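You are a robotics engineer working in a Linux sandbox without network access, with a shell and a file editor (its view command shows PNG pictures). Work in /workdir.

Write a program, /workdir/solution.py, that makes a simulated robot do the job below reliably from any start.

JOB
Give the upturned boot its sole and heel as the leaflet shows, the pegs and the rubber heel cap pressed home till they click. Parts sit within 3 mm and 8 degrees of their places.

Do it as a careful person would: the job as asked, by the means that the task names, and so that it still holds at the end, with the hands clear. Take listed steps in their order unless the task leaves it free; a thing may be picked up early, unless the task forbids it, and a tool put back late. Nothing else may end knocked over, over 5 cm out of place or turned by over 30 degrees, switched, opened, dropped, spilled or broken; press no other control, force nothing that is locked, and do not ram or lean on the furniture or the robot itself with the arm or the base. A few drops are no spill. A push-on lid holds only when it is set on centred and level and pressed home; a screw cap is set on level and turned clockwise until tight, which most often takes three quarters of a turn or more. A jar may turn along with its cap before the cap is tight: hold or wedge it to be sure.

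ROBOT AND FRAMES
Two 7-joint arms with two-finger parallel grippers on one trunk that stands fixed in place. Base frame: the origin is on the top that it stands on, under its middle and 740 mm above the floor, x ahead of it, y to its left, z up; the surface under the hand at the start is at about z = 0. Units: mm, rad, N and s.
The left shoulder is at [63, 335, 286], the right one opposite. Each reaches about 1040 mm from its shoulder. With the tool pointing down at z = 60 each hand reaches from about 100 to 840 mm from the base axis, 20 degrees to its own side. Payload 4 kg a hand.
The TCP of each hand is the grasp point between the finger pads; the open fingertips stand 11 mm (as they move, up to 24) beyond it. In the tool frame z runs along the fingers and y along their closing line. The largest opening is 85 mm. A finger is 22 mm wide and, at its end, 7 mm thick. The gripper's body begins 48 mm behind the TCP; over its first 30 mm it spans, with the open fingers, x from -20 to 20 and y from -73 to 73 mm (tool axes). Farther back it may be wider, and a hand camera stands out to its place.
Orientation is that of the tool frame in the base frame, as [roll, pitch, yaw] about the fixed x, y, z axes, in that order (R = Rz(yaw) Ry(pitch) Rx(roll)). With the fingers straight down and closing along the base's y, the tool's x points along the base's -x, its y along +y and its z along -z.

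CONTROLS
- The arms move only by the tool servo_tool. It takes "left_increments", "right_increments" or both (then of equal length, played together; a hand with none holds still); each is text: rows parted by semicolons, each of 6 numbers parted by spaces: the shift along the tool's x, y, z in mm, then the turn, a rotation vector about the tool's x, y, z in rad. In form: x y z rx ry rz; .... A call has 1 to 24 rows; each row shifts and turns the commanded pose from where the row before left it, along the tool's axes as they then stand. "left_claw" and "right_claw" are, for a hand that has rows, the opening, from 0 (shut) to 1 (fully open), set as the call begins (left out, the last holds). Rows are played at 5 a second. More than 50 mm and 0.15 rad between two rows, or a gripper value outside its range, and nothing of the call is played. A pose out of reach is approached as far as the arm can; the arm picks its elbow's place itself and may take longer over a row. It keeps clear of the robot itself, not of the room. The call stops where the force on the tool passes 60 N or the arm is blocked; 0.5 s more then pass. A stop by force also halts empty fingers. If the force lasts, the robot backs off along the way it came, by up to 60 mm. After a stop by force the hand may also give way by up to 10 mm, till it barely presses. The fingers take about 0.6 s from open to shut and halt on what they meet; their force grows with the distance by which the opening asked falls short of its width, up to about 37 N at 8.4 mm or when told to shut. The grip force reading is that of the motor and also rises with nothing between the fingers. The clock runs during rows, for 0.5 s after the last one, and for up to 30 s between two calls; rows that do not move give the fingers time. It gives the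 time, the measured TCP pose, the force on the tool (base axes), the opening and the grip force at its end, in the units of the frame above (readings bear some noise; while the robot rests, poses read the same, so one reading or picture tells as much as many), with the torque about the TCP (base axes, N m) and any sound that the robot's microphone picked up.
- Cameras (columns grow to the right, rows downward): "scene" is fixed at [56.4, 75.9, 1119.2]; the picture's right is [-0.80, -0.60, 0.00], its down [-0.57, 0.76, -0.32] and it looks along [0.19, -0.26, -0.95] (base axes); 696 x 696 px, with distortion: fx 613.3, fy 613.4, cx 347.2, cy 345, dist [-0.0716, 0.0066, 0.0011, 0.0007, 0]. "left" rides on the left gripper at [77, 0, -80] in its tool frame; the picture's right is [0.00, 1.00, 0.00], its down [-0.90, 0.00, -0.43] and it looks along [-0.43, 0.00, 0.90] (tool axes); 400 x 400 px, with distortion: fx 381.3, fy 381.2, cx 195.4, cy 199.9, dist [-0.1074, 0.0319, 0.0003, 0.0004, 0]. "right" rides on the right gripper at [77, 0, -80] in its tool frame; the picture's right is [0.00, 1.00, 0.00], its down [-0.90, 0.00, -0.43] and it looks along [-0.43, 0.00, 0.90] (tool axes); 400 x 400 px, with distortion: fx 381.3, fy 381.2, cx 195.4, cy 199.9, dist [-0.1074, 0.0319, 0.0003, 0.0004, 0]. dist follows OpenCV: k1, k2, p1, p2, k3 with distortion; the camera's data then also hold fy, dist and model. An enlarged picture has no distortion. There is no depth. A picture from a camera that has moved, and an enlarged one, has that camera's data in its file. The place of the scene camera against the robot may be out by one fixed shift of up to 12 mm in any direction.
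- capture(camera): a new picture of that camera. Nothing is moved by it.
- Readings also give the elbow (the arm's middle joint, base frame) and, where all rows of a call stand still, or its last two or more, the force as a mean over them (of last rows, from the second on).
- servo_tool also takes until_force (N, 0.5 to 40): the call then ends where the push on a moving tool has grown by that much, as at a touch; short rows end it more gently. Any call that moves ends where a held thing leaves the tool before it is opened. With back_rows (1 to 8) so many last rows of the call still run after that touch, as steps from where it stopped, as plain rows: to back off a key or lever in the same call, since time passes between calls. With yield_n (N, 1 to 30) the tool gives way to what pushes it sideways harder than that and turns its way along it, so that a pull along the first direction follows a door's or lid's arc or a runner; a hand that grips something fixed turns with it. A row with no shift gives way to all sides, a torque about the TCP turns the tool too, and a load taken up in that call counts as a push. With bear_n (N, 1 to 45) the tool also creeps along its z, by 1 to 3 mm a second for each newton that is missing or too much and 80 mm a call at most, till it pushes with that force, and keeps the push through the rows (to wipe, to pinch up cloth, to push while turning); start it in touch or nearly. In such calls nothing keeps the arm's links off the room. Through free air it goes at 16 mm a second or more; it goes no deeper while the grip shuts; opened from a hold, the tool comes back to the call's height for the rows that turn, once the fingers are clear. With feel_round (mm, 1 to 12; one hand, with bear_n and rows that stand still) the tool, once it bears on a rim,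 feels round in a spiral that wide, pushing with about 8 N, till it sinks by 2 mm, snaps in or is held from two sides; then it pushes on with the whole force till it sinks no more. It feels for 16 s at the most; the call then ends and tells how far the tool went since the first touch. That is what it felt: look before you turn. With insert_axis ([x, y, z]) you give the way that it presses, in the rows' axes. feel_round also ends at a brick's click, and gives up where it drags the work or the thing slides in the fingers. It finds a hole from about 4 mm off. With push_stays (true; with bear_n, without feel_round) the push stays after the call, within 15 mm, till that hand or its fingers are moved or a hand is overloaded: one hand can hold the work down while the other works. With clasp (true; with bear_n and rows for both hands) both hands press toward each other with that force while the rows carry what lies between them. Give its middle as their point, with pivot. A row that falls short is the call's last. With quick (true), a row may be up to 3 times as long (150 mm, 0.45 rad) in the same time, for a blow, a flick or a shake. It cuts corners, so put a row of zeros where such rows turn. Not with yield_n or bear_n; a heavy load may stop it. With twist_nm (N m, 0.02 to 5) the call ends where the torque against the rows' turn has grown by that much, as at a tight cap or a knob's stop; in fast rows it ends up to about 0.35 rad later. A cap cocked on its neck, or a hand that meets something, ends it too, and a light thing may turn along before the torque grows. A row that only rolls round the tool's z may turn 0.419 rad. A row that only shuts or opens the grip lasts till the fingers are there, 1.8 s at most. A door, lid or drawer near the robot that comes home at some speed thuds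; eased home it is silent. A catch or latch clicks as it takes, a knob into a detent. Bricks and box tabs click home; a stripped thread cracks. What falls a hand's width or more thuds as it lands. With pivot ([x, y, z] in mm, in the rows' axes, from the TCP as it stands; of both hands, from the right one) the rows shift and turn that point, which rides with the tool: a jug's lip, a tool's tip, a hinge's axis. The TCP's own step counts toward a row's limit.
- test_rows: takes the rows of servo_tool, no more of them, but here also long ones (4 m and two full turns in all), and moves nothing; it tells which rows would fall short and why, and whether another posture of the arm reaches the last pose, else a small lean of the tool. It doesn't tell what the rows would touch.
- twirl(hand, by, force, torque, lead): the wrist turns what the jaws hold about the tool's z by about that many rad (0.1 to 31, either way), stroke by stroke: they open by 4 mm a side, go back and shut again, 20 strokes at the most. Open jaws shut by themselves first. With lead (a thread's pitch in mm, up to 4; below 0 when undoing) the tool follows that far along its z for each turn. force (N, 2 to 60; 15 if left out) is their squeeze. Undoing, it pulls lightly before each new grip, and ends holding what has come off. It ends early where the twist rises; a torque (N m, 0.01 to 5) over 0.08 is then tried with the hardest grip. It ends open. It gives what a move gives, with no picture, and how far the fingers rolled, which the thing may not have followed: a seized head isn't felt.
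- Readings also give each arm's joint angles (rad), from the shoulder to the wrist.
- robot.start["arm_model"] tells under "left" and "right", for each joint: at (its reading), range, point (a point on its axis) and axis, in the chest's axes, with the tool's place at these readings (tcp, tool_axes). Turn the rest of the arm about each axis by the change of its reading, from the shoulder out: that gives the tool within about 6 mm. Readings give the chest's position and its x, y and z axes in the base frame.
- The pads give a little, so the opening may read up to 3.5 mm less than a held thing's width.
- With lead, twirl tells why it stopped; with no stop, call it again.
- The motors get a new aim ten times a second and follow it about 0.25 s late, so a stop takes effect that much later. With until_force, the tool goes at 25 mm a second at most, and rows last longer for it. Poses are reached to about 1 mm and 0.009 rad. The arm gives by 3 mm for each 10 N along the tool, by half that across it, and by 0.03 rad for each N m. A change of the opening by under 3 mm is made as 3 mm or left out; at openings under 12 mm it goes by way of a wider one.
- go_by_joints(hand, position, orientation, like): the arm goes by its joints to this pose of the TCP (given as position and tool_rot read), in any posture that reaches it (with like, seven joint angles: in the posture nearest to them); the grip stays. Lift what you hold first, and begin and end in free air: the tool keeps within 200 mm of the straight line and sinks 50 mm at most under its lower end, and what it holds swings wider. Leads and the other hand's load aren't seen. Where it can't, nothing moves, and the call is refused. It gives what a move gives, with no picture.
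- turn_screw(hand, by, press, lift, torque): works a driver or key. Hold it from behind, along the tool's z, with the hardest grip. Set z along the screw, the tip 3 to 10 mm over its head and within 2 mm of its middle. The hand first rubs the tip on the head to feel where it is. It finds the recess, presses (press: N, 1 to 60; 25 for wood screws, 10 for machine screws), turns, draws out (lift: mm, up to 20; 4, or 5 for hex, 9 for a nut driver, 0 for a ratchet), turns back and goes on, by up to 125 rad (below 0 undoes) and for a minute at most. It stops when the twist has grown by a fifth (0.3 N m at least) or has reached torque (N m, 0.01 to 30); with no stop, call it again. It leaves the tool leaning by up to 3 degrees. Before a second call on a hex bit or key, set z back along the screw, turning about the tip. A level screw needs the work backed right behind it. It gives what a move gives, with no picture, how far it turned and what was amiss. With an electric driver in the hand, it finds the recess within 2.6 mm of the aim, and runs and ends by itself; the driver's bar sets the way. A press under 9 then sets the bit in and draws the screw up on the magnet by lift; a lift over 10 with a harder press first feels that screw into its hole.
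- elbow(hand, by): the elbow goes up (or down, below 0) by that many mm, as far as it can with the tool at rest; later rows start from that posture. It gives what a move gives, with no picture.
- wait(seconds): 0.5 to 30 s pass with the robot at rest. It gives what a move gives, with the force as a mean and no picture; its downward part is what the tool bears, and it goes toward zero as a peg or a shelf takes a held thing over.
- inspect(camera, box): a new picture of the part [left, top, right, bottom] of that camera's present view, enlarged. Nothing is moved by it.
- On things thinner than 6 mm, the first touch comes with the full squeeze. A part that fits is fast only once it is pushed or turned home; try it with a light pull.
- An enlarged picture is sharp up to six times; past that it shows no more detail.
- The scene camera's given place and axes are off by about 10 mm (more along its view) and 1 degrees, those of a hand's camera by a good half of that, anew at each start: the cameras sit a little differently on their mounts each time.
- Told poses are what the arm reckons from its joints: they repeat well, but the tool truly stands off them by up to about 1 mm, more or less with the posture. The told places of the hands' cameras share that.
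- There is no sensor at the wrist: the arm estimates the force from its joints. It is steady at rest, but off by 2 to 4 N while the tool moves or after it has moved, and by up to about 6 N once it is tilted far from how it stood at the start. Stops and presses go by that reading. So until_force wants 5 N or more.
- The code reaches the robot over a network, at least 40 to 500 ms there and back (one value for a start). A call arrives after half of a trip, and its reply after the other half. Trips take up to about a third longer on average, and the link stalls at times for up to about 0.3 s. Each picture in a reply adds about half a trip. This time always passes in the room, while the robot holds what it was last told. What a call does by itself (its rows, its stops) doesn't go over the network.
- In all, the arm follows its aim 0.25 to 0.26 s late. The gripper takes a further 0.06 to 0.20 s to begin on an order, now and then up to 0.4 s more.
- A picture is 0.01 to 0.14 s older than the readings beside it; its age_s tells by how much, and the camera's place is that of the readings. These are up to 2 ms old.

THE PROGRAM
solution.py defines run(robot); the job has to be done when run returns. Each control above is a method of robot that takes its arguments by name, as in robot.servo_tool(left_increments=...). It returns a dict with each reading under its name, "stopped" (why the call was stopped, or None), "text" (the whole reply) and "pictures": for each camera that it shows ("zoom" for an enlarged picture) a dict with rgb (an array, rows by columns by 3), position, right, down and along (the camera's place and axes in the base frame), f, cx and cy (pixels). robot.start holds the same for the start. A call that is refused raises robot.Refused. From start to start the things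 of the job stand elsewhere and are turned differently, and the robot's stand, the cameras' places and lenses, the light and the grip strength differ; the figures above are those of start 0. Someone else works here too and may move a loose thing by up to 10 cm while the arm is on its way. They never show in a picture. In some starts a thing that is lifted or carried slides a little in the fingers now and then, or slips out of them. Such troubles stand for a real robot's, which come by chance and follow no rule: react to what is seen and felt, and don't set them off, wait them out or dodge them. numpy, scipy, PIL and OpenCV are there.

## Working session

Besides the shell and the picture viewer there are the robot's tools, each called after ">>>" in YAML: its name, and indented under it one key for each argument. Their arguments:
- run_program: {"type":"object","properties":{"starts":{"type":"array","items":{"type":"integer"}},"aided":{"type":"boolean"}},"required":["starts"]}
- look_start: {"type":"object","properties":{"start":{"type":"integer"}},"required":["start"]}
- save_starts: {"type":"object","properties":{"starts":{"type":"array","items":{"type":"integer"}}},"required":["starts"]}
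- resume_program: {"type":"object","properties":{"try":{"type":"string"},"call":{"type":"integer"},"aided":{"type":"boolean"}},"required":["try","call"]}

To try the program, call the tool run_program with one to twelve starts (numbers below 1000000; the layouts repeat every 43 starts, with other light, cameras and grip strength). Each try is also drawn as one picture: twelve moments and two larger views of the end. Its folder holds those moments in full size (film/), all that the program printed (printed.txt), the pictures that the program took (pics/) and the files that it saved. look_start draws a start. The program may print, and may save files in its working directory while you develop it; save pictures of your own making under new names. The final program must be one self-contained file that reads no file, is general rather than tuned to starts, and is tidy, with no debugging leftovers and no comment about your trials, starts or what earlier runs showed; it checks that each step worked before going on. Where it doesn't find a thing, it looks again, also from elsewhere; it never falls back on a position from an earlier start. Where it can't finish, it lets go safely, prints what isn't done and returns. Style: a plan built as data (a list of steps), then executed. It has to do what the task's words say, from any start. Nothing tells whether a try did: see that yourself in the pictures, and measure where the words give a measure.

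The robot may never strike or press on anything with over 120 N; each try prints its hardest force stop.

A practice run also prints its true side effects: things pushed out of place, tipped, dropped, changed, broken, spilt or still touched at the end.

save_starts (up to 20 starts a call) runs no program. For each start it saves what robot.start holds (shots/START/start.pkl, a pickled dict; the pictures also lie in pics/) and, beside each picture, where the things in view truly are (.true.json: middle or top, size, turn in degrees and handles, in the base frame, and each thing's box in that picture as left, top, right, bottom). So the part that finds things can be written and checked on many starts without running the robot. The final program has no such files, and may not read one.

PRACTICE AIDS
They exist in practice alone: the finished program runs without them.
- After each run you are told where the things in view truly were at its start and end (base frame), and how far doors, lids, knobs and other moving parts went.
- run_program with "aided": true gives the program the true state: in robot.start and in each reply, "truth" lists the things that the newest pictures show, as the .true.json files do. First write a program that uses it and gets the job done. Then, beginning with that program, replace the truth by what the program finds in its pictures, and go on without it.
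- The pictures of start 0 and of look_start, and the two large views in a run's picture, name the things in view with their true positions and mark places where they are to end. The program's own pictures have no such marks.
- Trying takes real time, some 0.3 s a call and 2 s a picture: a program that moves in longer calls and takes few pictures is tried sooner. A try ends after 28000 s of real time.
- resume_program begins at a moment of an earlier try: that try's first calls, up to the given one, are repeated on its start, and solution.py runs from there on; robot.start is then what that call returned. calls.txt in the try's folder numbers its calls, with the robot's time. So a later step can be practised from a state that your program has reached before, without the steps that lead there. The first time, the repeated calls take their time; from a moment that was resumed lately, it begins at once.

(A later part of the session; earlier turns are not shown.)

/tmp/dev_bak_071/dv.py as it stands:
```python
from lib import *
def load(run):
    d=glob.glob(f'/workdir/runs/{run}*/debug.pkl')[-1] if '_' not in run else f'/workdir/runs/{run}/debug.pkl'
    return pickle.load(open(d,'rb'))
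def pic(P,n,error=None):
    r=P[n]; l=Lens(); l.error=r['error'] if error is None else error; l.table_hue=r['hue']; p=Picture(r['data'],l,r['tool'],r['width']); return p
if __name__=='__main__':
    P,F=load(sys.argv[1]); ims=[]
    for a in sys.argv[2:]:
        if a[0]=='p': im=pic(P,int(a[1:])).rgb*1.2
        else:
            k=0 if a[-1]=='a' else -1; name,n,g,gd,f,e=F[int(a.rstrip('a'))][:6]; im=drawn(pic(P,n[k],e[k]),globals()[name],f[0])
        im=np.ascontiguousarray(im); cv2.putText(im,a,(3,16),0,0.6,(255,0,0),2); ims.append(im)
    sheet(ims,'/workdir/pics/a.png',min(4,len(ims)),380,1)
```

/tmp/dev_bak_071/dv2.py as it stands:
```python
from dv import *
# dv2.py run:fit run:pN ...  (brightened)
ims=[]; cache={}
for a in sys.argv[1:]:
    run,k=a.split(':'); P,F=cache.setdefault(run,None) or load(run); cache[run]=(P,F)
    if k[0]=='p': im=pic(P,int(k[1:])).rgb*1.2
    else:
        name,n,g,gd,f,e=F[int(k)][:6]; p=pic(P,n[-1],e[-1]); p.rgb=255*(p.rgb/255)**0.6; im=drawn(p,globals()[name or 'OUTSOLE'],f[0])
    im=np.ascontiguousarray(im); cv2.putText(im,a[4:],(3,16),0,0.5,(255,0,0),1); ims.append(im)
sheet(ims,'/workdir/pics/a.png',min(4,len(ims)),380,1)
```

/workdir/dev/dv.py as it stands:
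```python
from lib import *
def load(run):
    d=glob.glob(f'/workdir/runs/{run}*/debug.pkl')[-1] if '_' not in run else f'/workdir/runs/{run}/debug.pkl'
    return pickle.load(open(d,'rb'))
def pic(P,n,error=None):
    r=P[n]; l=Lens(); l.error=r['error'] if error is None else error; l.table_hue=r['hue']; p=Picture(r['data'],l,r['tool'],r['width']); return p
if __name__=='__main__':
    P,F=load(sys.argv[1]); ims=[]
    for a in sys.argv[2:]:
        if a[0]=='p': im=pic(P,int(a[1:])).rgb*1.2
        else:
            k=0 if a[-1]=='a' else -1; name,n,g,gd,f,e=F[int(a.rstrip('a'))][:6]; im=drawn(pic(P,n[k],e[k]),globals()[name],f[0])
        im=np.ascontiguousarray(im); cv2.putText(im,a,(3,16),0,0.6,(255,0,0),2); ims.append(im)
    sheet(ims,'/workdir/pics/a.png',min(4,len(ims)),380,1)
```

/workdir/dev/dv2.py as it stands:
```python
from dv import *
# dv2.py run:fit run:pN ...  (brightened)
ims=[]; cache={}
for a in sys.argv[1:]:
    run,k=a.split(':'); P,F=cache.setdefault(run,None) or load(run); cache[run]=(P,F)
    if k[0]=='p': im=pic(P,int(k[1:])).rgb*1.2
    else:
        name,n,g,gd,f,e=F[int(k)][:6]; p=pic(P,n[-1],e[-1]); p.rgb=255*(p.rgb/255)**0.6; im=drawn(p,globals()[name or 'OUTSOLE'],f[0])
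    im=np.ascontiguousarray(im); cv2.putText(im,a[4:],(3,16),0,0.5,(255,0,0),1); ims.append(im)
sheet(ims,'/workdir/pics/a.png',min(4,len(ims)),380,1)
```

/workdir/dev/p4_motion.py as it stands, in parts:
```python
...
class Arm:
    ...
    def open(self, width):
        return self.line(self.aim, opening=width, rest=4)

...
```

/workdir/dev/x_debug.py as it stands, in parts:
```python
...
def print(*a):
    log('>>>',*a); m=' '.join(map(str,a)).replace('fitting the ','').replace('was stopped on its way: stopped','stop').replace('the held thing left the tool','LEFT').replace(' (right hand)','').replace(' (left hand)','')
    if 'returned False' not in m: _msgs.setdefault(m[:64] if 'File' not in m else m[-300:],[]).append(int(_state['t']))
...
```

View /workdir/runs/096_start205/film.png

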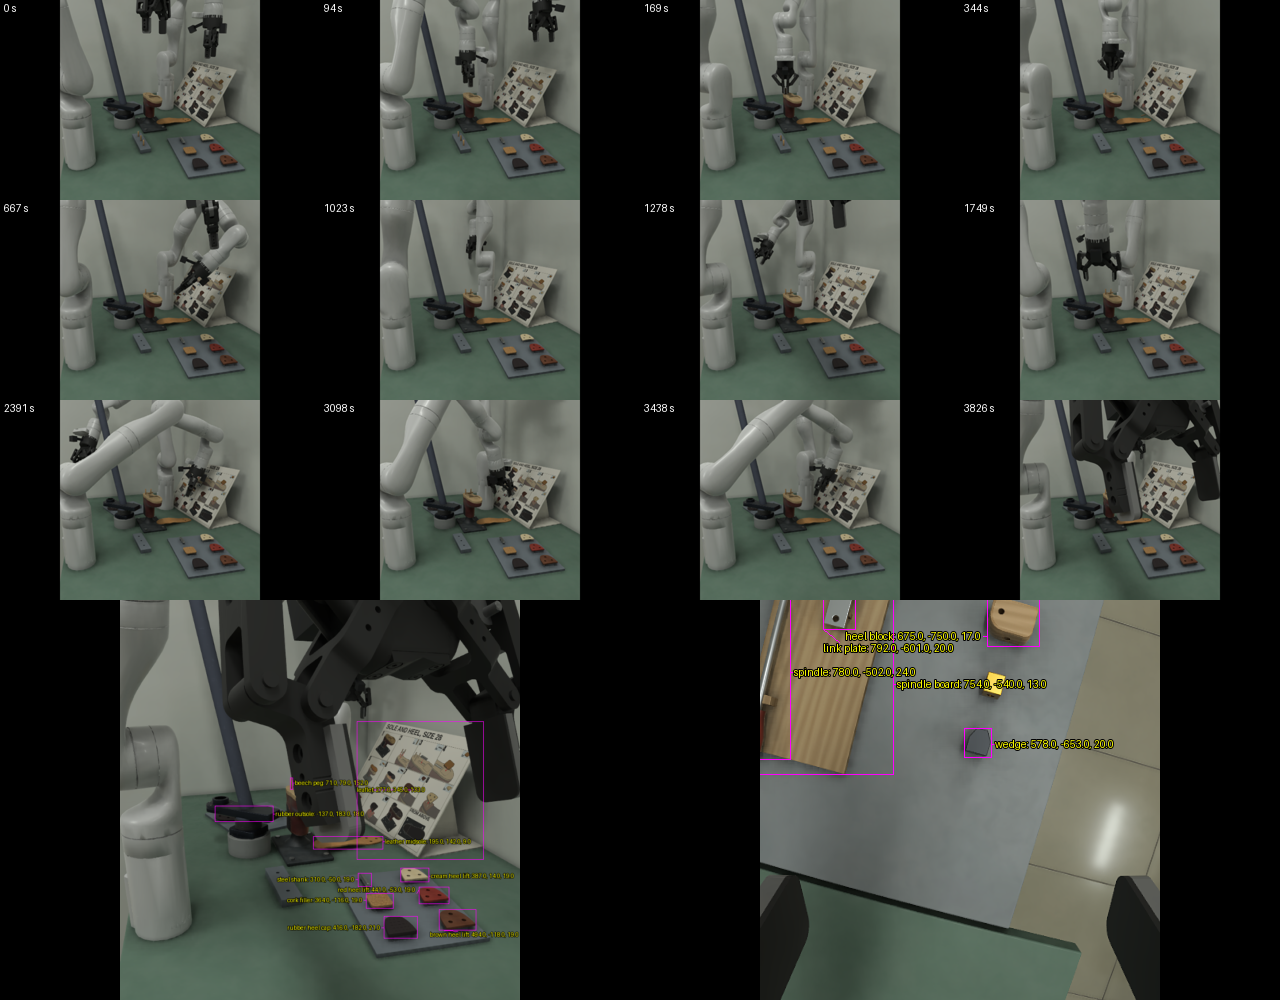

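```bash
cd /workdir/dev; python3 dv2.py 096_start205:30 096_start205:49 096_start205:70 096_start205:84 096_start205:16 096_start205:56; cd ..; sed -n 1,32p runs/096_start205/log.txt | sed -E 's/err \[[^]]*\]//' | cut -c1-150; python3 - <<'E'
import pickle,numpy as np,sys
st,_=pickle.load(open('runs/096_start205/states.pkl','rb'))
for n,T in st['peg 1']['boots'].items(): print(n,T[:3,3].round(2),np.degrees(np.arctan2(T[1,0],T[0,0])), st['peg 1']['arms'][n]['lens']['error'][:3,3].round(2))
E
```

```text
  l reach t9 #1 [400. 130. 470.]  w85.2/0 F[ 1.  0. -1.]   
   fit0 BOOT p[2] (62.89 95.83 143.16 | -0.34 -0.09 -44.37) sup 1.00 moved [-3.51 -0.6   2.6  -0.34 -0.1   3.63]
  r reach t18 #3 [ 310. -280.  470.]  w85.2/0 F[0. 0. 0.]   
  l reach t25 #5 [330. 230. 470.]  w85.2/0 F[ 0.  1. -1.]   
  r reach t28 #7 [ 330.1 -330.1  330. ]  w85.2/0 F[-0.  1. -1.]   
  l reach t32 #8 [119.7  12.3 266.8]  w85.2/0 F[2. 3. 0.]   
   fit1 BOOT p[5] (61.05 104.81 142.30 | 0.42 -0.05 -44.57) sup 1.00 moved [-4.95  1.97 -0.92  0.42 -0.06 -2.57]
  l reach t40 #10 [192.5  69.9 264.3]  w85.2/0 F[ 1. -1.  0.]   
   fit2 BOOT p[6] (65.35 106.57 139.95 | -0.22 0.14 -44.77) sup 1.00 moved [-3.11 -0.76 -2.85 -0.22  0.14  3.23]
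  l reach t50 #12 [134.8  26.1 285.2]  w85.2/0 F[ 0.  1. -2.]   
   fit3 BOOT p[7] (65.04 101.39 142.42 | 0.07 -0.11 -44.64) sup 1.00 moved [-4.99 -0.05  0.03  0.07 -0.11 -2.64]
  l reach t61 #15 [107.1  64.8 197.5]  w85.2/0 F[ 0.  0. -0.]   
   fit4 BOOT p[8] (64.91 101.24 141.93 | 0.19 -0.30 -44.59) sup 0.99 moved [ 0.14 -0.18 -0.21  0.19 -0.3   0.07]
  l reach t63 #17 [130.5  76.7 195.7]  w85.2/0 F[-0. -0.  0.]   
   fit5 BOOT p[9] (64.87 101.51 142.55 | -0.02 0.00 -44.68) sup 1.00 moved [-0.1  -0.07 -0.07 -0.02  0.   -0.03]
  l reach t71 #19 [406.5 129.9 400. ]  w85.2/0 F[-1. -0. -1.]   
  r reach t76 #20 [122.2  11.8 344.6]  w85.2/0 F[ 0.  1. -2.]   
   fit6 BOOT p[10] (65.43 105.09 155.40 | 0.10 0.26 -45.01) sup 1.00 moved [-0.93  0.66 12.4   0.09  0.26  2.99]
  r reach t78 #22 [121.5  83.2 277. ]  w85.2/0 F[-0.  1. -1.]   
   fit7 BOOT p[11] (65.91 103.53 141.47 | 0.12 0.14 -45.05) sup 1.00 moved [ 0.67 -1.06 -1.5   0.12  0.15  2.95]
  r reach t85 #24 [151.7  36.  277.1]  w85.2/0 F[ 1.  2. -0.]   
   fit8 BOOT p[12] (65.33 102.02 143.08 | 0.28 -0.10 -45.04) sup 1.00 moved [-0.75 -0.02  0.25  0.28 -0.1  -3.04]
  r reach t94 #26 [ 89.   68.2 203.3]  w85.2/0 F[1. 0. 0.]   
   fit9 BOOT p[13] (64.72 101.05 142.78 | 0.18 -0.11 -45.04) sup 0.99 moved [ 0.04 -0.48 -0.05  0.18 -0.11  0.04]
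  r reach t100 #28 [ 98.6  67.5 203.8]  w85.2/0 F[ 1.  1. -2.]   
   fit10 BOOT p[14] (64.70 101.48 142.90 | 0.09 -0.20 -44.89) sup 1.00 moved [-0.24  0.14  0.27  0.09 -0.2   0.03]
  r reach t105 #30 [124.6  72.7 210. ]  w85.2/0 F[ 0.  1. -1.]   
   fit11 BOOT p[15] (64.78 101.23 142.87 | -0.06 -0.16 -44.91) sup 0.99 moved [ 0.09  0.01  0.13 -0.06 -0.16 -0.01]
STEP peg 1 call 31
  r reach t107 #32 [ 183.4 -126.9  192.2]  w85.2/0 F[ 1.  1. -1.]   
   fit12 PEG_BLOCK p[16] (169.20 -126.85 -0.26 | 0.02 -0.13 136.40) sup 0.99 moved [ 0.23 -0.64 -0.26  0.02 -0.13 -1.6 ]
   fit13 PEG_BLOCK p[17] (169.19 -126.94 -0.36 | 0.32 -0.78 136.45) sup 0.99 moved [-0.23 -0.01 -0.1   0.3  -0.65  0.05]
left [ 64.94 101.45 142.64] -44.62465035358698 [-3.89 -1.96 -2.26]
right [ 64.71 101.26 142.96] -44.874462193919776 [-1.23  1.84 12.  ]
```

View /workdir/pics/a.png

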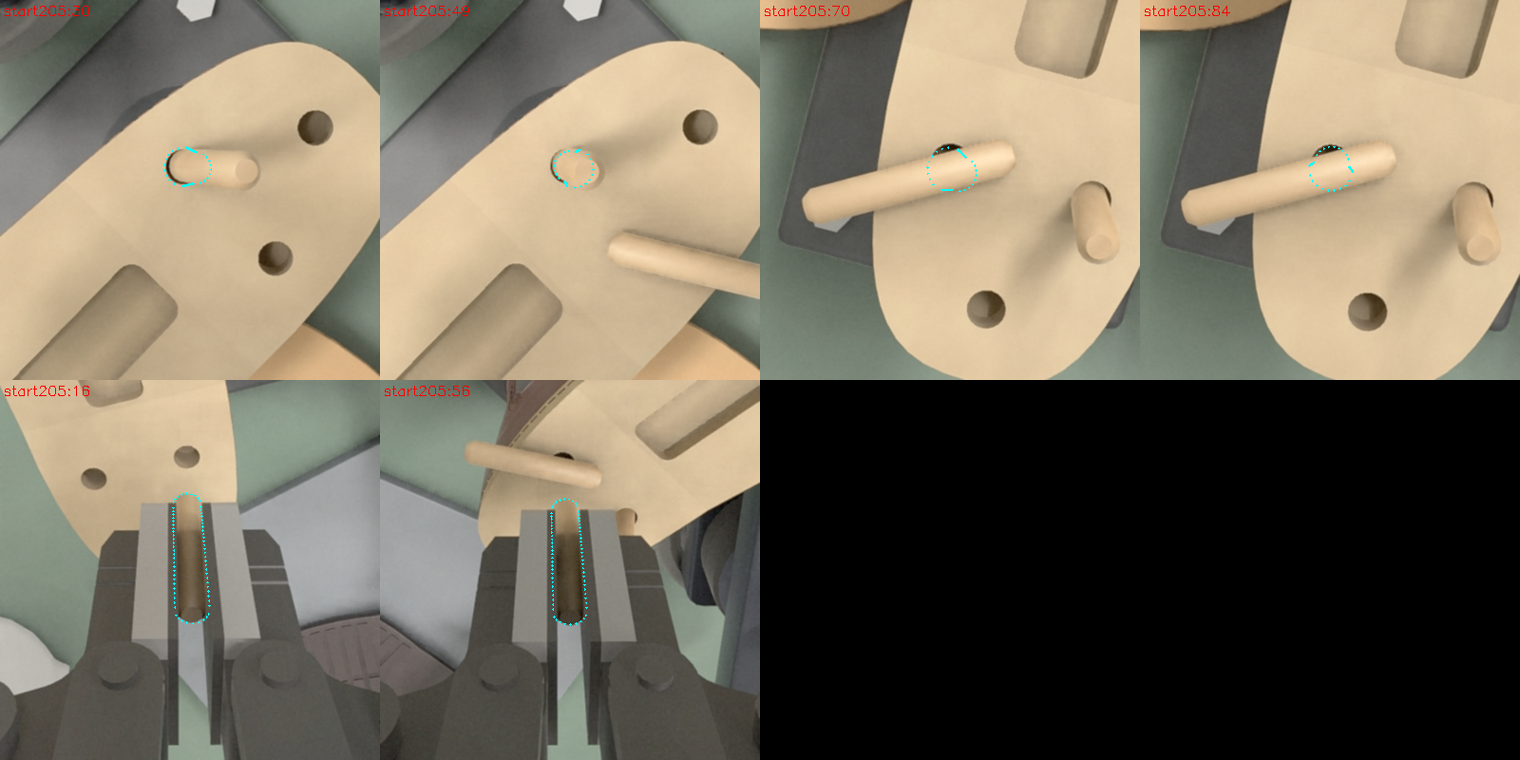

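```bash
cd /workdir; ls; ls dev; wc -l dev/p*.py; cat dev/p7_*.py
```

```text
__pycache__
build.sh
dev
log.txt
pics
runs
shots
solution.py
start0
tmp_montage.py
base0.py
boot17.pkl
colstat.py
dv.py
dv2.py
ed.py
fit1.py
fit2.py
fit3.py
fit4.py
fix17.npy
fix17left.npy
fix17right.npy
handview.py
holes17.npy
holes17left.npy
holes17right.npy
k0.py
kin1.py
kin2.py
lf.sh
lg.sh
lib.py
mont.py
off.py
old1
ortho_scene.py
p1_geometry.py
p2_shapes.py
p3_vision.py
p4_motion.py
p5_job.py
p6_parts.py
p7_steps.py
p8_run.py
ref.py
refit.py
replay.py
sl.sh
t.py
t1.py
t2.py
t3.py
t33.py
t33b.py
t4.py
t5.py
t6.py
t7.py
t8.py
t_blk.py
truth.py
v0.py
vd.py
which
x_debug.py
x_drop.py
x_exp.py
   101 dev/p1_geometry.py
   138 dev/p2_shapes.py
   291 dev/p3_vision.py
   398 dev/p4_motion.py
   147 dev/p5_job.py
   168 dev/p6_parts.py
   679 dev/p7_steps.py
    51 dev/p8_run.py
  1973 total


# ------------------------------------------------------------------------------------------------------------- grips

# tool: the tool's pose in the part's frame; squeeze: how far the fingers are sent under the part's width; slant: the
# angle by which one is deeper than the other; skew: the angle by which they have to turn the part as they close.
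Grip = namedtuple("Grip", "tool width pitch cost squeeze slant skew", defaults=(20.0, 0.0, 0.0))
PITCHES = (0, 10, -10, 20, -20, 32, -32, 45, 60)
HOVER = 45.0            # how far the hand stands back from a part while it measures it
PLAY = 9.0              # how much wider than a part the fingers open
PAD_HALF_WIDTH = 11.0
BOARD = 10.5            # height of the boards on the table
SOLE_BALANCE = 82.0     # where a sole balances
FARTHEST_HOLD = 126.0   # from the rear hole, for putting a sole on the pegs
REGRIP = 7.0            # the cost of having to set a part down and take it again
GIVE = 0.8              # how far the arm's aim has to go for each newton of push
SWERVE = 0.33           # how far an arm that pushes down swerves away from its shoulder, for each mm that it gives


def grips_at(site, yaws, width, cost=0.0, pitches=PITCHES):
    """Grips whose fingertips reach down to a site of a part, and no further."""
    grips = []
    for yaw, pitch in product(yaws, pitches):
        shift = PAD_HALF_WIDTH * np.clip(pitch / 25, -1, 1)
        rise = (PAD_HALF_WIDTH - abs(shift)) * abs(np.sin(pitch * DEGREE))
        tool = site @ move(z=rise) @ downward(yaw * DEGREE, pitch * DEGREE) @ move(shift, 0, -fingertip(width))
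        grips.append(Grip(tool, width, pitch, cost))
    return grips


def grips_across(shape, x, height, cost=0.0):
    """Grips from side to side of a plate, with the fingertips at a height over its underside.

    Fingertips that slope up toward where the plate widens tend to ride over it, which costs more.
    """
    rim = shape.points[shape.walls > 0]
    behind, sides, ahead = (rim[np.abs(rim[:, 0] - x - shift) < 0.7 * PAD_HALF_WIDTH, 1] for shift in (-5, 0, 5))
    taper = (np.ptp(ahead) - np.ptp(behind)) / 20
    low, middle, high = shape.arched * arch(x + np.array([-1, 0, 1]) * PAD_HALF_WIDTH)
    site = move(x, (sides.max() + sides.min()) / 2, middle + height, pitch=np.arctan2(low - high, 2 * PAD_HALF_WIDTH))
    return [grip._replace(cost=cost + (grip.pitch and 8 * max(taper * np.cos(yaw * DEGREE) / np.tan(grip.pitch * DEGREE), 0)))
            for yaw in (0, 180) for grip in grips_at(site, [yaw], np.ptp(sides))]


def grips_along(shape, height, cost=0.0):
    """Grips from end to end of a plate."""
    return grips_at(move(shape.middle[0], 0, height), (90, -90), shape.size, cost)


def peg_grips(_, frame):
    """A lying peg is best taken by one end. One that has rolled against something is fetched out as it can be had."""
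    def lying(x, y, yaws, width, cost, pitches):
        return grips_at(inverse(LYING) @ move(x, y, -1.5), yaws, width, cost, pitches)

    if frame[2, 2] > 0.7:
        return grips_at(move(z=PEG_LENGTH - 20.5), range(0, 360, 15), 2 * PEG_RADIUS, pitches=PITCHES[:7])
    grips = [grip for x in (-12, 12, 0) for grip in lying(x, 0, (0, 180), 2 * PEG_RADIUS, 0, PITCHES[:8])]
    grips += [grip for y in (-9.5, 9.5) for grip in lying(0, y, (90, -90), PEG_LENGTH, 0, [0])]
    return grips + lying(0, 0, (90, -90), PEG_LENGTH, 0, PITCHES[1:8])


def shank_grips(shape, frame):
    """Off its pedestal, level fingertips tend to ride over it, while the corners of tilted ones catch its thin plate."""
    grips = grips_across(shape, 0, -1) + grips_across(shape, -14, -1, 3) + grips_across(shape, 14, -1, 3)
    riding = 4.5 * (abs(frame[2, 3] - PEDESTAL) > 3)
    return [grip._replace(cost=grip.cost + riding * (abs(grip.pitch) < 15)) for grip in grips + grips_along(shape, -1, 4)]


def cork_grips(shape, _):
    return grips_across(shape, 0, 1.2) + grips_along(shape, 1.2)


def sole_grips(shape, _):
    """Best at the heel, with the holes between the fingers; the toe serves only to move the sole elsewhere."""
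    sites = ((14, 0), (24, 0.5), (5, 1.5), (42, 3), (60, 4), (82, 4), (112, 4), (135, 6), (148, 9))
    return [grip for x, cost in sites for grip in grips_across(shape, x, -1.5, cost)]


def soft_sole_grips(shape, _):
    """A soft sole is held weakly, so best at its middle; far from there it needs a harder squeeze."""
    offsets = (0, -10, 10, -22, 22, -40, 38, -65, 53, 68)
    return [grip._replace(squeeze=np.clip(abs(x) + 5, 20, 0.7 * grip.width)) for x in offsets
            for grip in grips_across(shape, SOLE_BALANCE + x, -2.5, abs(x) / 9)]


def forepart_grips(shape, _):
    return grips_across(shape, 112, -2.5)


def heel_grips(shape, _):
    return grips_along(shape, 0.8) + grips_across(shape, 22, 0.8, 4)


def pad_corners(tool, width):
    return apply(tool, list(product((-PAD_HALF_WIDTH, PAD_HALF_WIDTH), (-width / 2, width / 2), [fingertip(width)])))


def release_height(step, tool, width):
    """How far over its seat a part is let go so that the fingertips stay clear; tool is given in the seat's frame."""
    tips = pad_corners(tool, width)
    return max(step.rim + 0.6 - np.min(tips[:, 2] - step.shape.arched * arch(tips[:, 0])), 0)


def taking(bench, step, frame, grip):
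    """The tool's pose for a grip on a lying part, lifted where the fingertips would meet the table or the boot."""
    tool = frame @ grip.tool
    if frame[2, 3] > SEAT_HEIGHT - 10 and step.entry > step.rim:
        return raised(tool, release_height(step, inverse(bench.room.boot @ step.seat) @ tool, grip.width))
    return raised(tool, max(-pad_corners(tool, grip.width)[:, 2].min(), 0))


def approach(tool, distance):
    """The pose from which the tool comes down to a low one."""
    return raised(backed(tool, distance), distance * max(0.9 + tool[2, 2], 0))


def crowding(room, picture, bare, tool, width):
    """A cost for what of a hand would come down low over anything but bare table, which is given as an image."""
    sides = np.outer((1, -1), (width + PLAY) / 2 + np.array([0, 5, 10])).ravel()
    tips = apply(tool, list(product((-10, 0, 10), sides, [fingertip(width)])))
    covered = 1 - picture.sample(bare, (tips * [1, 1, 0] + BOARD * UP)[:, None])[0][:, 0]
    blocked = covered * np.clip((BOARD + 1 - tips[:, 2]) / 5, 0, 1)
    body = placed(tool, hand_balls(width + PLAY)[FINGER_BALLS:])
    low = body[body[:, 2] - body[:, 3] < 0.8 * CLUTTER]
    return 6 * (blocked.max() > 0.7) + 12 * blocked.mean() + 8 * np.any(room.free_space(low) < 20)


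def effort(arm, tool, width, lift):
    """A cost for an arm's work at a pose and at the lifted one that it comes from; infinite where it cannot do it.

    It grows with the twist of the joints, and where the arm comes near anything.
    """
    angles = arm.solve(tool) if tool[2, 2] < 0.2 else None
    before = None if angles is None else arm.solve(lift)
    if before is None or np.abs(angles - before).max() > 0.6:
        return np.inf
    for frame, joints in ((lift, before), (tool, angles)):
        gaps = arm.gaps(arm.balls(joints, width, frame, loaded=False), floor=0, alone=True)
        if gaps[:, PAD_BALLS:].min() < 1.5:
            return np.inf
    return 0.25 * abs(angles[6]) + abs(angles[2]) + abs(angles[4]) + max(25 - gaps[0, FINGER_BALLS:].min(), 0) / 6


def seating(bench, arm, step, held, width):
    """The effort and the pose on the boot, of all that look alike, with which an arm puts a held part most handily."""
    choices = [(np.inf, None)]
    for twin in step.twins:
        seat, grasp = bench.boots[arm.name] @ step.seat @ twin, twin @ inverse(held)
        height, tool = release_height(step, grasp, width), seat @ inverse(held)
        if height <= (0 if step.shape is PEG else step.entry + 2) and pad_corners(grasp, width)[:, 0].mean() < FARTHEST_HOLD:
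            choices.append((effort(arm, raised(tool, height), width + PLAY, raised(tool, step.entry + 20)), seat))
    return min(choices, key=first)


def levelled(grip, frame):
    """Where a plate leans from one finger to the other, grips that lean less reach deeper and keep it as it shifts."""
    closing = grip.tool[:3, 1]
    slope = np.arcsin(frame[2, :3] @ closing)
    if abs(slope) < 4 * DEGREE or grip.width < 30:
        return [grip]
    low = move(*apply(grip.tool, (0, -np.sign(slope) * grip.width / 2, fingertip(grip.width))))
    axis = np.sign(slope) * np.cross(UP, closing)
    return [grip._replace(tool=low @ pose(turn(slant * axis)) @ inverse(low) @ grip.tool, slant=slant, cost=grip.cost + cost)
            for slant, cost in ((abs(slope) / 8, 1.5), (min(abs(slope), 10 * DEGREE), 0))]


def skewed(grip, frame, skew):
    """A grip turned a little about the vertical, which may get the hand into a tight place."""
    tip = move(*apply(grip.tool, fingertip(grip.width) * UP))
    tool = tip @ pose(turn(skew * frame[2, :3])) @ inverse(tip) @ grip.tool
    return grip._replace(tool=tool, skew=skew, cost=grip.cost + REGRIP * bool(skew))


def grip_choices(step, found, frame, skews=(0,)):
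    """The grips for a part at a pose, with their costs. One that is upside down is to stick out from a tilted hand."""
    grips = chain.from_iterable(levelled(grip, frame) for grip in step.grips(found.shape, frame))
    for grip in (skewed(grip, frame, skew * DEGREE) for grip, skew in product(grips, skews)):
        reach = apply(inverse(grip.tool), found.shape.inner)[:, 2].max() / found.shape.size
        yield grip.cost + (abs(grip.pitch) / 8 if found.side > 0 else (60 - grip.pitch) / 4 + 4 * (1 - reach)), grip


def best_grip(bench, step, frame, side, choices, limit=np.inf):
    """Of some (cost, arm, grip), the arm and the grip that suit best for taking a part that lies at a pose, or None.

    It costs more where the part would have to be set down again, to be taken another way.
    """
    best = None
    for cost, arm, grip in sorted(choices, key=first):
        if cost < limit:
            tool = taking(bench, step, frame, grip)
            cost += 1.5 * (arm is not bench.active) + effort(arm, tool, grip.width + PLAY, approach(tool, HOVER))
        if cost < limit and side > 0:
            cost += min(seating(bench, arm, step, inverse(tool) @ frame, grip.width)[0] / 2, REGRIP)
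        if cost < limit:
            best, limit = (arm, grip), cost
    return best


# ---------------------------------------------------------------------------------------------------------- handling

MOST_MISSES = 2
DRAG = 45.0
LOOSE_DEPTH, LOOSE_LEAN = 3.4, 17 * DEGREE      # of a peg that stands in its hole and has not clicked
COMPASS = np.array([turn(number * np.pi / 6 * UP)[0] for number in range(12)])
AROUND = np.vstack([np.zeros(3), COMPASS[[0, 6, 2, 8, 4, 10]]])
SPOTS = np.array(list(product(np.arange(-200.0, 640, 30), np.arange(-660.0, 680, 30), [0.0])))


class Fitter:
    """Carries out one step of the plan, and starts over from what it sees wherever something goes amiss."""

    def __init__(self, bench, step):
        self.bench, self.step = bench, step
        self.arm = self.grip = None
        self.found = None       # the part as it was last seen lying
        self.held = None        # its pose in the hand, while it is held
        self.misses = 0         # how often it has been brought to the boot since it was taken
        self.ring = cycle(1.4 * AROUND[1:])
        self.probes = None      # the offsets at which it is still to be felt onto the boot
        self.shifts = cycle((0, 0.9, -0.9))     # the same for letting it sink by itself
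        self.places = []        # where to look for it first
        self.mistakes = []      # where it was seen, but not at a closer look
        self.downhill = None    # the way in which it sloped against its seat when it was last checked
        self.tumbled = False    # whether it has ever fallen, and may show either side
        self.used = Counter()   # how often each arm has set out to take it with each grip
        self.balked = Counter() # how often each arm has found no way to it
        self.tried = []         # where the fingertips have been sent to take it, and what it costs to try that again

    def fit_part(self):
        """Takes the step as far as it goes in one handling of the part. Tells whether it is done."""
        step = self.step
        self.recover()
        if self.held is None:
            if self.arm is not None and step.push and (self.arm.clicked or step.shape is PEG and self.press()):
                return True
            found = locate(self.bench, step.shape, self.places, self.mistakes)
            if self.tumbled and found.pictures:
                found = with_side(second_look(self.bench.active, found))
            self.found = found
            self.places = [apply(found.pose, found.shape.middle)]
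            if found.side > 0 and not step.push and self.is_there():
                return True
            self.pick()
        seat = self.bring()
        if seat is None:
            self.set_down()
            return False
        step.lower(self, seat)
        self.places = [apply(seat, step.shape.middle)]
        self.let_go(raised(self.arm.aim, HOVER))
        return (self.arm.clicked or self.press()) if step.push else (self.check() or self.settle())

    def recover(self):
        """After a setback: finds out whether the part is still held, and takes the hand up into free air."""
        arm = self.arm
        if arm is None:
            return
        self.bench.unseen = TABLE_GRID
        if self.held is not None:
            arm.call("wait", seconds=1)
            if not self.is_gripped():
                below = apply(arm.tool @ self.held, self.step.shape.middle) * [1, 1, 0] + 10 * UP
                self.held, arm.load, self.tumbled = None, NO_BALLS, True
                boot = apply(self.bench.room.boot, (65, 0, 12))
                self.places = [boot, below][::1 if length((below - boot)[:2]) < 70 else -1]
        balls = arm.balls(arm.angles, arm.width)
        if arm.gaps(balls).min() < min(arm.gaps(balls + [0, 0, 35, 0]).min(), 5):
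            arm.line(raised(arm.aim, 35), 6, until_force=15)

    def is_gripped(self):
        return self.arm.grip_force > 2 and 2.5 < self.arm.width < self.grip.width + 4
< truncated lines 351-499 >
...ep
        self.misses += 1
        fit_to_go = (self.measure() or step.shape is PEG) and self.found.side > 0 and self.misses <= MOST_MISSES
        seat = seating(self.bench, arm, step, self.held, arm.width)[1] if fit_to_go else None
        if seat is not None:
            arm.travel(raised(seat @ inverse(self.held), step.entry + 20))
            if not (self.measure() or step.shape is PEG and self.is_gripped()):
                raise Trouble("it was not seen in the hand")
        return seat

    def lay(self, seat, height=0.3):
        """Lets the part down as far as the fingers allow, or to a height over its seat."""
        arm, grasp = self.arm, inverse(self.held)
        if (arm.aim @ self.held)[2, 3] - seat[2, 3] > self.step.entry + 10:
            arm.glide(raised(seat @ grasp, self.step.entry + 4), 6, until_force=8)
        arm.line(raised(seat @ grasp, max(release_height(self.step, grasp, self.grip.width), height)), 1.5, until_force=8)

    def feel_in(self, seat):
        """Tries the pegs in their holes, straight down and then a little to each side. Gives where the part sinks in."""
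        arm, step, held = self.arm, self.step, self.held
        for offset in islice(self.probes, len(AROUND)):
            place = move(*offset) @ seat
            arm.glide(raised(place @ inverse(self.held), step.entry + 3), 5, until_force=10 + 10 * any(offset))
            arm.line(raised(place @ inverse(self.held), step.entry - 7), 1.5, until_force=8)
            if not self.is_gripped() or step.shape.arched and not self.measure():
                raise Trouble("it was not seen in the hand")
            if seat[2, 3] + step.entry - (arm.tool @ self.held)[2, 3] > (1.6 if step.push else 2.4):
                return place
            if length(gap(held, self.held)[3:]) > 12 * DEGREE:
                break
        raise Trouble("the pegs did not find the holes")

    def thread(self, seat):
        """Slides the part down the pegs.

        A squashed sole's holes do not fit them: it is let go just over them, spreads, sinks, and is then squared up.
        """
        if not self.is_squashed():
            return self.lay(self.feel_in(seat))
        self.lay(seat @ move(x=next(self.shifts)), self.step.entry + 0.8)
        self.arm.open(FULL_OPENING)
        self.lay(seat)
        self.arm.open(self.grip.width - 2)
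        self.step, self.tried = self.step._replace(grips=sole_grips), []

    def push(self, tool, overshoot, give, step, **options):
        """Aims some way under a pose of the tool, and against the swerve of an arm that gives by so much."""
        inward = unit((self.arm.linkage.shoulder - tool[:3, 3])[:2])
        return self.arm.line(move(*SWERVE * give * inward, -overshoot) @ tool, step, **options)

    def ease_off(self, tool):
        self.arm.line(raised(tool, self.arm.tool[2, 3] - tool[2, 3]), 2, rest=2)

    def bear_down(self, tool, force):
        """Aims ever further under a pose of the tool till the part clicks. Gives the heights over it that were felt."""
        arm, heights = self.arm, []
        for overshoot in np.arange(1, GIVE * force, 2.4):
            give = max(heights[-1] + overshoot, 0) if heights else 0
            if arm.clicked or self.push(tool, overshoot, give, 1.2, until_force=20)["stopped"]:
                break
            heights.append(arm.tool[2, 3] - tool[2, 3])
        return heights

    def plant(self, seat):
        """Drives a peg in with a brisk stroke, which a grip bears better than a slow one."""
        arm, tool = self.arm, self.feel_in(seat) @ inverse(self.held)
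        for overshoot in (9, 13):
            if not arm.clicked:
                self.push(tool, overshoot, overshoot, 30, rest=1, quick=True)
        self.ease_off(tool)
        if not arm.clicked and abs(self.held[2, 2]) < 0.9:
            self.misses = MOST_MISSES
            arm.glide(raised(tool, 25), 3)
            raise Trouble("it turned in the fingers and did not click")

    def cap(self, seat):
        """Pushes the cap onto the pegs as hard as the grip bears; the fingertips do the rest once it is let go."""
        tool = self.feel_in(seat) @ inverse(self.held)
        heights = self.bear_down(tool, 17)[:4]
        self.ease_off(tool)
        if not self.arm.clicked and heights and heights[-1] > max(heights[0] - 0.7, 2.5):
            raise Trouble("it did not go onto the pegs")

    def lean(self):
        """How far the top of a peg that stands loose in its hole is from its place, or None where the hole is empty."""
        arm = self.bench.view(apply(self.bench.room.boot @ self.step.seat, PEG.middle), 150)
        if arm is None:
            return None
        self.arm, seat = arm, self.bench.boots[arm.name] @ self.step.seat
        picture, mouth = arm.look(corners(PEG, seat, 14)), seat @ move(z=PEG_DEPTH)
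        if open_hole(picture, mouth):
            return None
        leans = [mouth @ pose(turn(LOOSE_LEAN * way)) @ move(z=-LOOSE_DEPTH) for way in [np.zeros(3), *COMPASS]]
        fits = [fit(PEG, [picture], frame, doubt(0.3, 0.3, 0.5, 0.06, 0.06, 0.01), 4, lambda points: points[..., 2] > PEG_DEPTH)
                for frame in leans + [seat]]
        best = max(fits, key=lambda found: found.support - found.misfit)
        return (apply(best.pose, PEG_LENGTH * UP) - apply(seat, PEG_LENGTH * UP)) * (best.support > 0.6)

    def point_at(self, height):
        """Takes the shut fingertips to over the seat. Gives the tool's pose in which they are at a height over it."""
        arm, step = self.arm, self.step
        site = self.bench.boots[arm.name] @ step.seat @ move(*step.shape.middle[:2], height)
        tools = [site @ downward(heading(arm.aim) - heading(site) + yaw * DEGREE) @ move(z=-fingertip(0))
                 for yaw in (0, 45, -45, 90, -90, 135, -135, 180)]
        tool = next((tool for tool in tools if effort(arm, tool, 0, raised(tool, HOVER)) < np.inf), tools[0])
        arm.travel(raised(tool, HOVER))
        arm.clicked = False
        arm.glide(raised(tool, step.entry + 6), 8, opening=0, rest=3)
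        return tool

    def settle(self):
        """Shoves a part that has caught on the rim of its pocket downhill: the cork by its raised edge, the thin shank
        by its back. Tells whether it then sits in the pocket."""
        if not self.step.rim:
            return False
        arm, way, tool = self.arm, self.downhill, self.point_at(self.step.rim + 0.3)
        lead = CORK.size / 2 + 5 + np.abs(way @ tool[:3, :2]) @ (PAD_HALF_WIDTH, 7) if self.step.shape is CORK else 0
        start = move(*-lead * way) @ tool
        arm.glide(raised(start, 8), 8)
        arm.line(start, 1.5, until_force=15)
        arm.line(move(*9 * way) @ start, 1, until_force=12)
        arm.glide(raised(arm.aim, 10), 5)
        arm.glide(raised(tool, HOVER), 8, opening=FULL_OPENING)
        return self.check(1.35)

    def press(self):
        """Pushes on the part with the shut fingertips, harder and harder till it clicks. Tells whether it is home.

        A peg that leans is first drawn upright by its top.
        """
        lean = self.lean() if self.step.shape is PEG else np.zeros(3)
        if lean is None:
            return False
        arm, step, tool = self.arm, self.step, self.point_at(self.step.shape.top)
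        if length(lean[:2]) > 2.5:
            for shift, stride in ((lean + 5 * UP, 5), (lean - 2 * UP, 1.2), ((lean[2] - 1.5) * UP, 1.2)):
                arm.line(move(*shift) @ tool, stride)
        heights = self.bear_down(tool, step.push)
        arm.line(raised(tool, HOVER), 8)
        return arm.clicked or step.shape is PEG and len(heights) > 4 and np.abs(heights).max() < 1.3

    def check(self, leniency=1.0):
        """Tells by a picture whether the part sits where it belongs. A sole may still be turned in its play."""
        shape, seat = self.step.shape, self.bench.boots[self.arm.name] @ self.step.seat
        spread = doubt(1, 1, 0.7 if shape is SHANK else 4, 0.03, 0.03, 0.04)
        found = fit(shape, [self.arm.look(corners(shape, seat, 8))], seat, spread, 3)
        miss = gap(seat @ move(*shape.middle), found.pose @ move(*shape.middle))
        self.downhill = seat[:3, :3] @ unit(np.cross(miss[3:], UP) + 1e-9)
        return (found.support > 0.7 and length(miss[:2]) < (4.5 if shape.arched else 2.3) and -4 < miss[2] < 2.2
                and length(miss[3:]) < leniency * (2.4 if shape is SHANK else 4) * DEGREE)

    def square_up(self):
        """Closes the fingers on the foreparts of both soles, which centres them. Tells whether they lie flush."""
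        bench, step = self.bench, self.step
        self.recover()
        arms = sorted(bench.arms.values(), key=lambda arm: arm is not bench.active)
        choices = [(abs(grip.pitch) / 8, grip) for grip in step.grips(step.shape, None)]
        for arm, (_, grip) in product(arms, sorted(choices, key=first)):
            tool = bench.boots[arm.name] @ step.seat @ grip.tool
            if effort(arm, tool, grip.width + PLAY, raised(tool, HOVER)) < np.inf:
                self.arm, self.grip = arm, grip
                bench.make_way(arm, tool[:3, 3])
                arm.travel(raised(tool, HOVER))
                arm.glide(tool, 5, opening=FULL_OPENING, until_force=8)
                arm.open(grip.width - 2)
                flush = arm.width < grip.width + 1.5
                self.let_go(raised(tool, HOVER))
                return flush
        raise Trouble("no hand can reach them")

    def let_go(self, retreat):
        arm = self.arm
        arm.open(max(arm.width, self.grip.width) + PLAY)
        self.held, arm.load = None, NO_BALLS
        arm.glide(retreat)

    def resting_places(self):
        """The tool's poses for leaving the held part on bare table, the best first: as it was taken or, if it is upside
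        down, on its edge and leaning so that it tips over."""
        arm, room, side = self.arm, self.bench.room, self.found.side
        spots = SPOTS[(room.free_space(SPOTS) > 20) & (room.distance(SPOTS + 30 * UP) > 40)]
        pitches = [(self.grip.pitch, 20 * (side < 0))]
        for pitch in range(-90, 0, 10) if side < 0 else ():
            lean = -(downward(0, pitch * DEGREE) @ self.held)[2, 2]
            pitches += [(pitch, 14 - 12 * lean)] * int(lean > 0.25)
        choices = []
        for (pitch, cost), yaw in product(pitches, np.arange(-6, 6) * np.pi / 6):
            tool = downward(heading(arm.aim) + yaw, pitch * DEGREE)
            balls = placed(tool, np.vstack([hand_balls(self.grip.width + PLAY)[PAD_BALLS:], arm.load]))
            bottoms, part = balls[:, 2] - balls[:, 3], slice(-len(arm.load), None)
            height = max(-bottoms[part].min() - 2, 2.5 - bottoms[:part.start].min(), -pad_corners(tool, arm.width)[:, 2].min())
            normal = (tool @ self.held)[:3, 2] * np.sign((tool @ self.held)[2, 2])
            fallen = balls[part, :3] - np.outer(bottoms[part] - bottoms[part].min(), normal / (1 + normal[2]))
            low, need = np.vstack([balls[bottoms + height < CLUTTER, :3], fallen]), 30 + 20 * (side < 0)
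            space = np.minimum(room.free_space(spots[:, None] + low).min(1), need) / need
            costs = (cost + max(bottoms[part].min() + height, 0) / 6 + 0.3 * abs(yaw) - 25 * space
                     + length(spots - arm.tool[:3, 3]) / 150)
            choices += [(cost, spot_ + height * UP, tool) for cost, spot_ in zip(costs[space > 0], spots[space > 0])]
        return (move(*place) @ tool for _, place, tool in sorted(choices, key=first))

    def is_good_rest(self, tool):
        """Whether the arm can leave the part at a pose of the tool, where it either tips over or can be taken well."""
        frame = tool @ self.held
        if effort(self.arm, tool, self.grip.width + PLAY, raised(tool, 60)) == np.inf:
            return False
        if self.step.shape is not PEG and frame[2, 2] < 0:
            return True
        choices = [(cost, arm, grip) for cost, grip in grip_choices(self.step, self.found, frame)
                   for arm in self.bench.arms.values()]
        return best_grip(self.bench, self.step, frame, self.found.side, choices, limit=REGRIP) is not None

    def set_down(self):
        """Leaves the part where it can be taken well: on bare table or, if it is a peg from the block, in its slot."""
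        arm, bench, (shape, _, taken, _, _) = self.arm, self.bench, self.found
        slot = taken @ inverse(self.held)
        slots = [raised(slot, max(PEG_BLOCK.top + 1 - pad_corners(slot, arm.width)[:, 2].min(), 0))]
        tools = chain(slots * int(shape is PEG and taken[2, 2] > 0.7), self.resting_places())
        for tool in islice(filter(self.is_good_rest, tools), 20):
            bench.make_way(arm, tool[:3, 3])
            if arm.reach(raised(tool, 60)):
                arm.line(tool, 4, until_force=7)
                self.places, self.tried = [apply(tool @ self.held, shape.middle) * [1, 1, 0] + 10 * UP], []
                return self.let_go(approach(arm.aim, 1.5 * HOVER))
        raise Trouble("there is no place to set it down")


# -------------------------------------------------------------------------------------------------------------- plan

# seat: the part's pose on the boot; twins: the turns that leave it looking the same; grips: gives the ways to take it;
# entry: how far over the seat it first meets the boot; rim: the height of what lies under the fingers; lower: how it is
# let down; push: the most force with which it is then pressed, to make it click; work: one attempt at the step.
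Step = namedtuple("Step", "name shape seat twins grips entry rim lower push work", defaults=(0, Fitter.fit_part))
HALF_TURNS = [move(), move(yaw=np.pi)]
PEG_TURNS = [move(yaw=yaw * np.pi / 12) @ end for yaw in range(24) for end in (move(), move(z=PEG_LENGTH, roll=np.pi))]


def peg_step(number):
    return Step(f"peg {number + 1}", PEG, move(*HOLES[number], -PEG_DEPTH), PEG_TURNS, peg_grips, PEG_DEPTH,
                PEG_DEPTH + 2, Fitter.plant, 22)


def layer_step(name, shape, height):
    grips = sole_grips if shape.arched else heel_grips
    return Step(name, shape, move(z=height), [move()], grips, PEG_TOP - height, 0, Fitter.thread)


PLAN = [
    peg_step(0),
    peg_step(1),
    peg_step(2),
    Step("steel shank", SHANK, move(66.5, 0, arch(66.5), pitch=-RAMP) @ move(z=-6), HALF_TURNS, shank_grips, 8, 6, Fitter.lay),
    Step("cork filler", CORK, move(118.2, 2.9, arch(118) - 4), HALF_TURNS, cork_grips, 4, 4, Fitter.lay),
    layer_step("leather midsole", MIDSOLE, 0),
    layer_step("rubber outsole", OUTSOLE, 4),
    layer_step("brown heel lift", BROWN_LIFT, 8.5),
    layer_step("cream heel lift", CREAM_LIFT, 12.9),
    layer_step("red heel lift", RED_LIFT, 17.3),
    layer_step("alignment of the soles", MIDSOLE, 0)._replace(grips=forepart_grips, work=Fitter.square_up),
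    layer_step("rubber heel cap", CAP, 21.7)._replace(lower=Fitter.cap, push=36),
]
```

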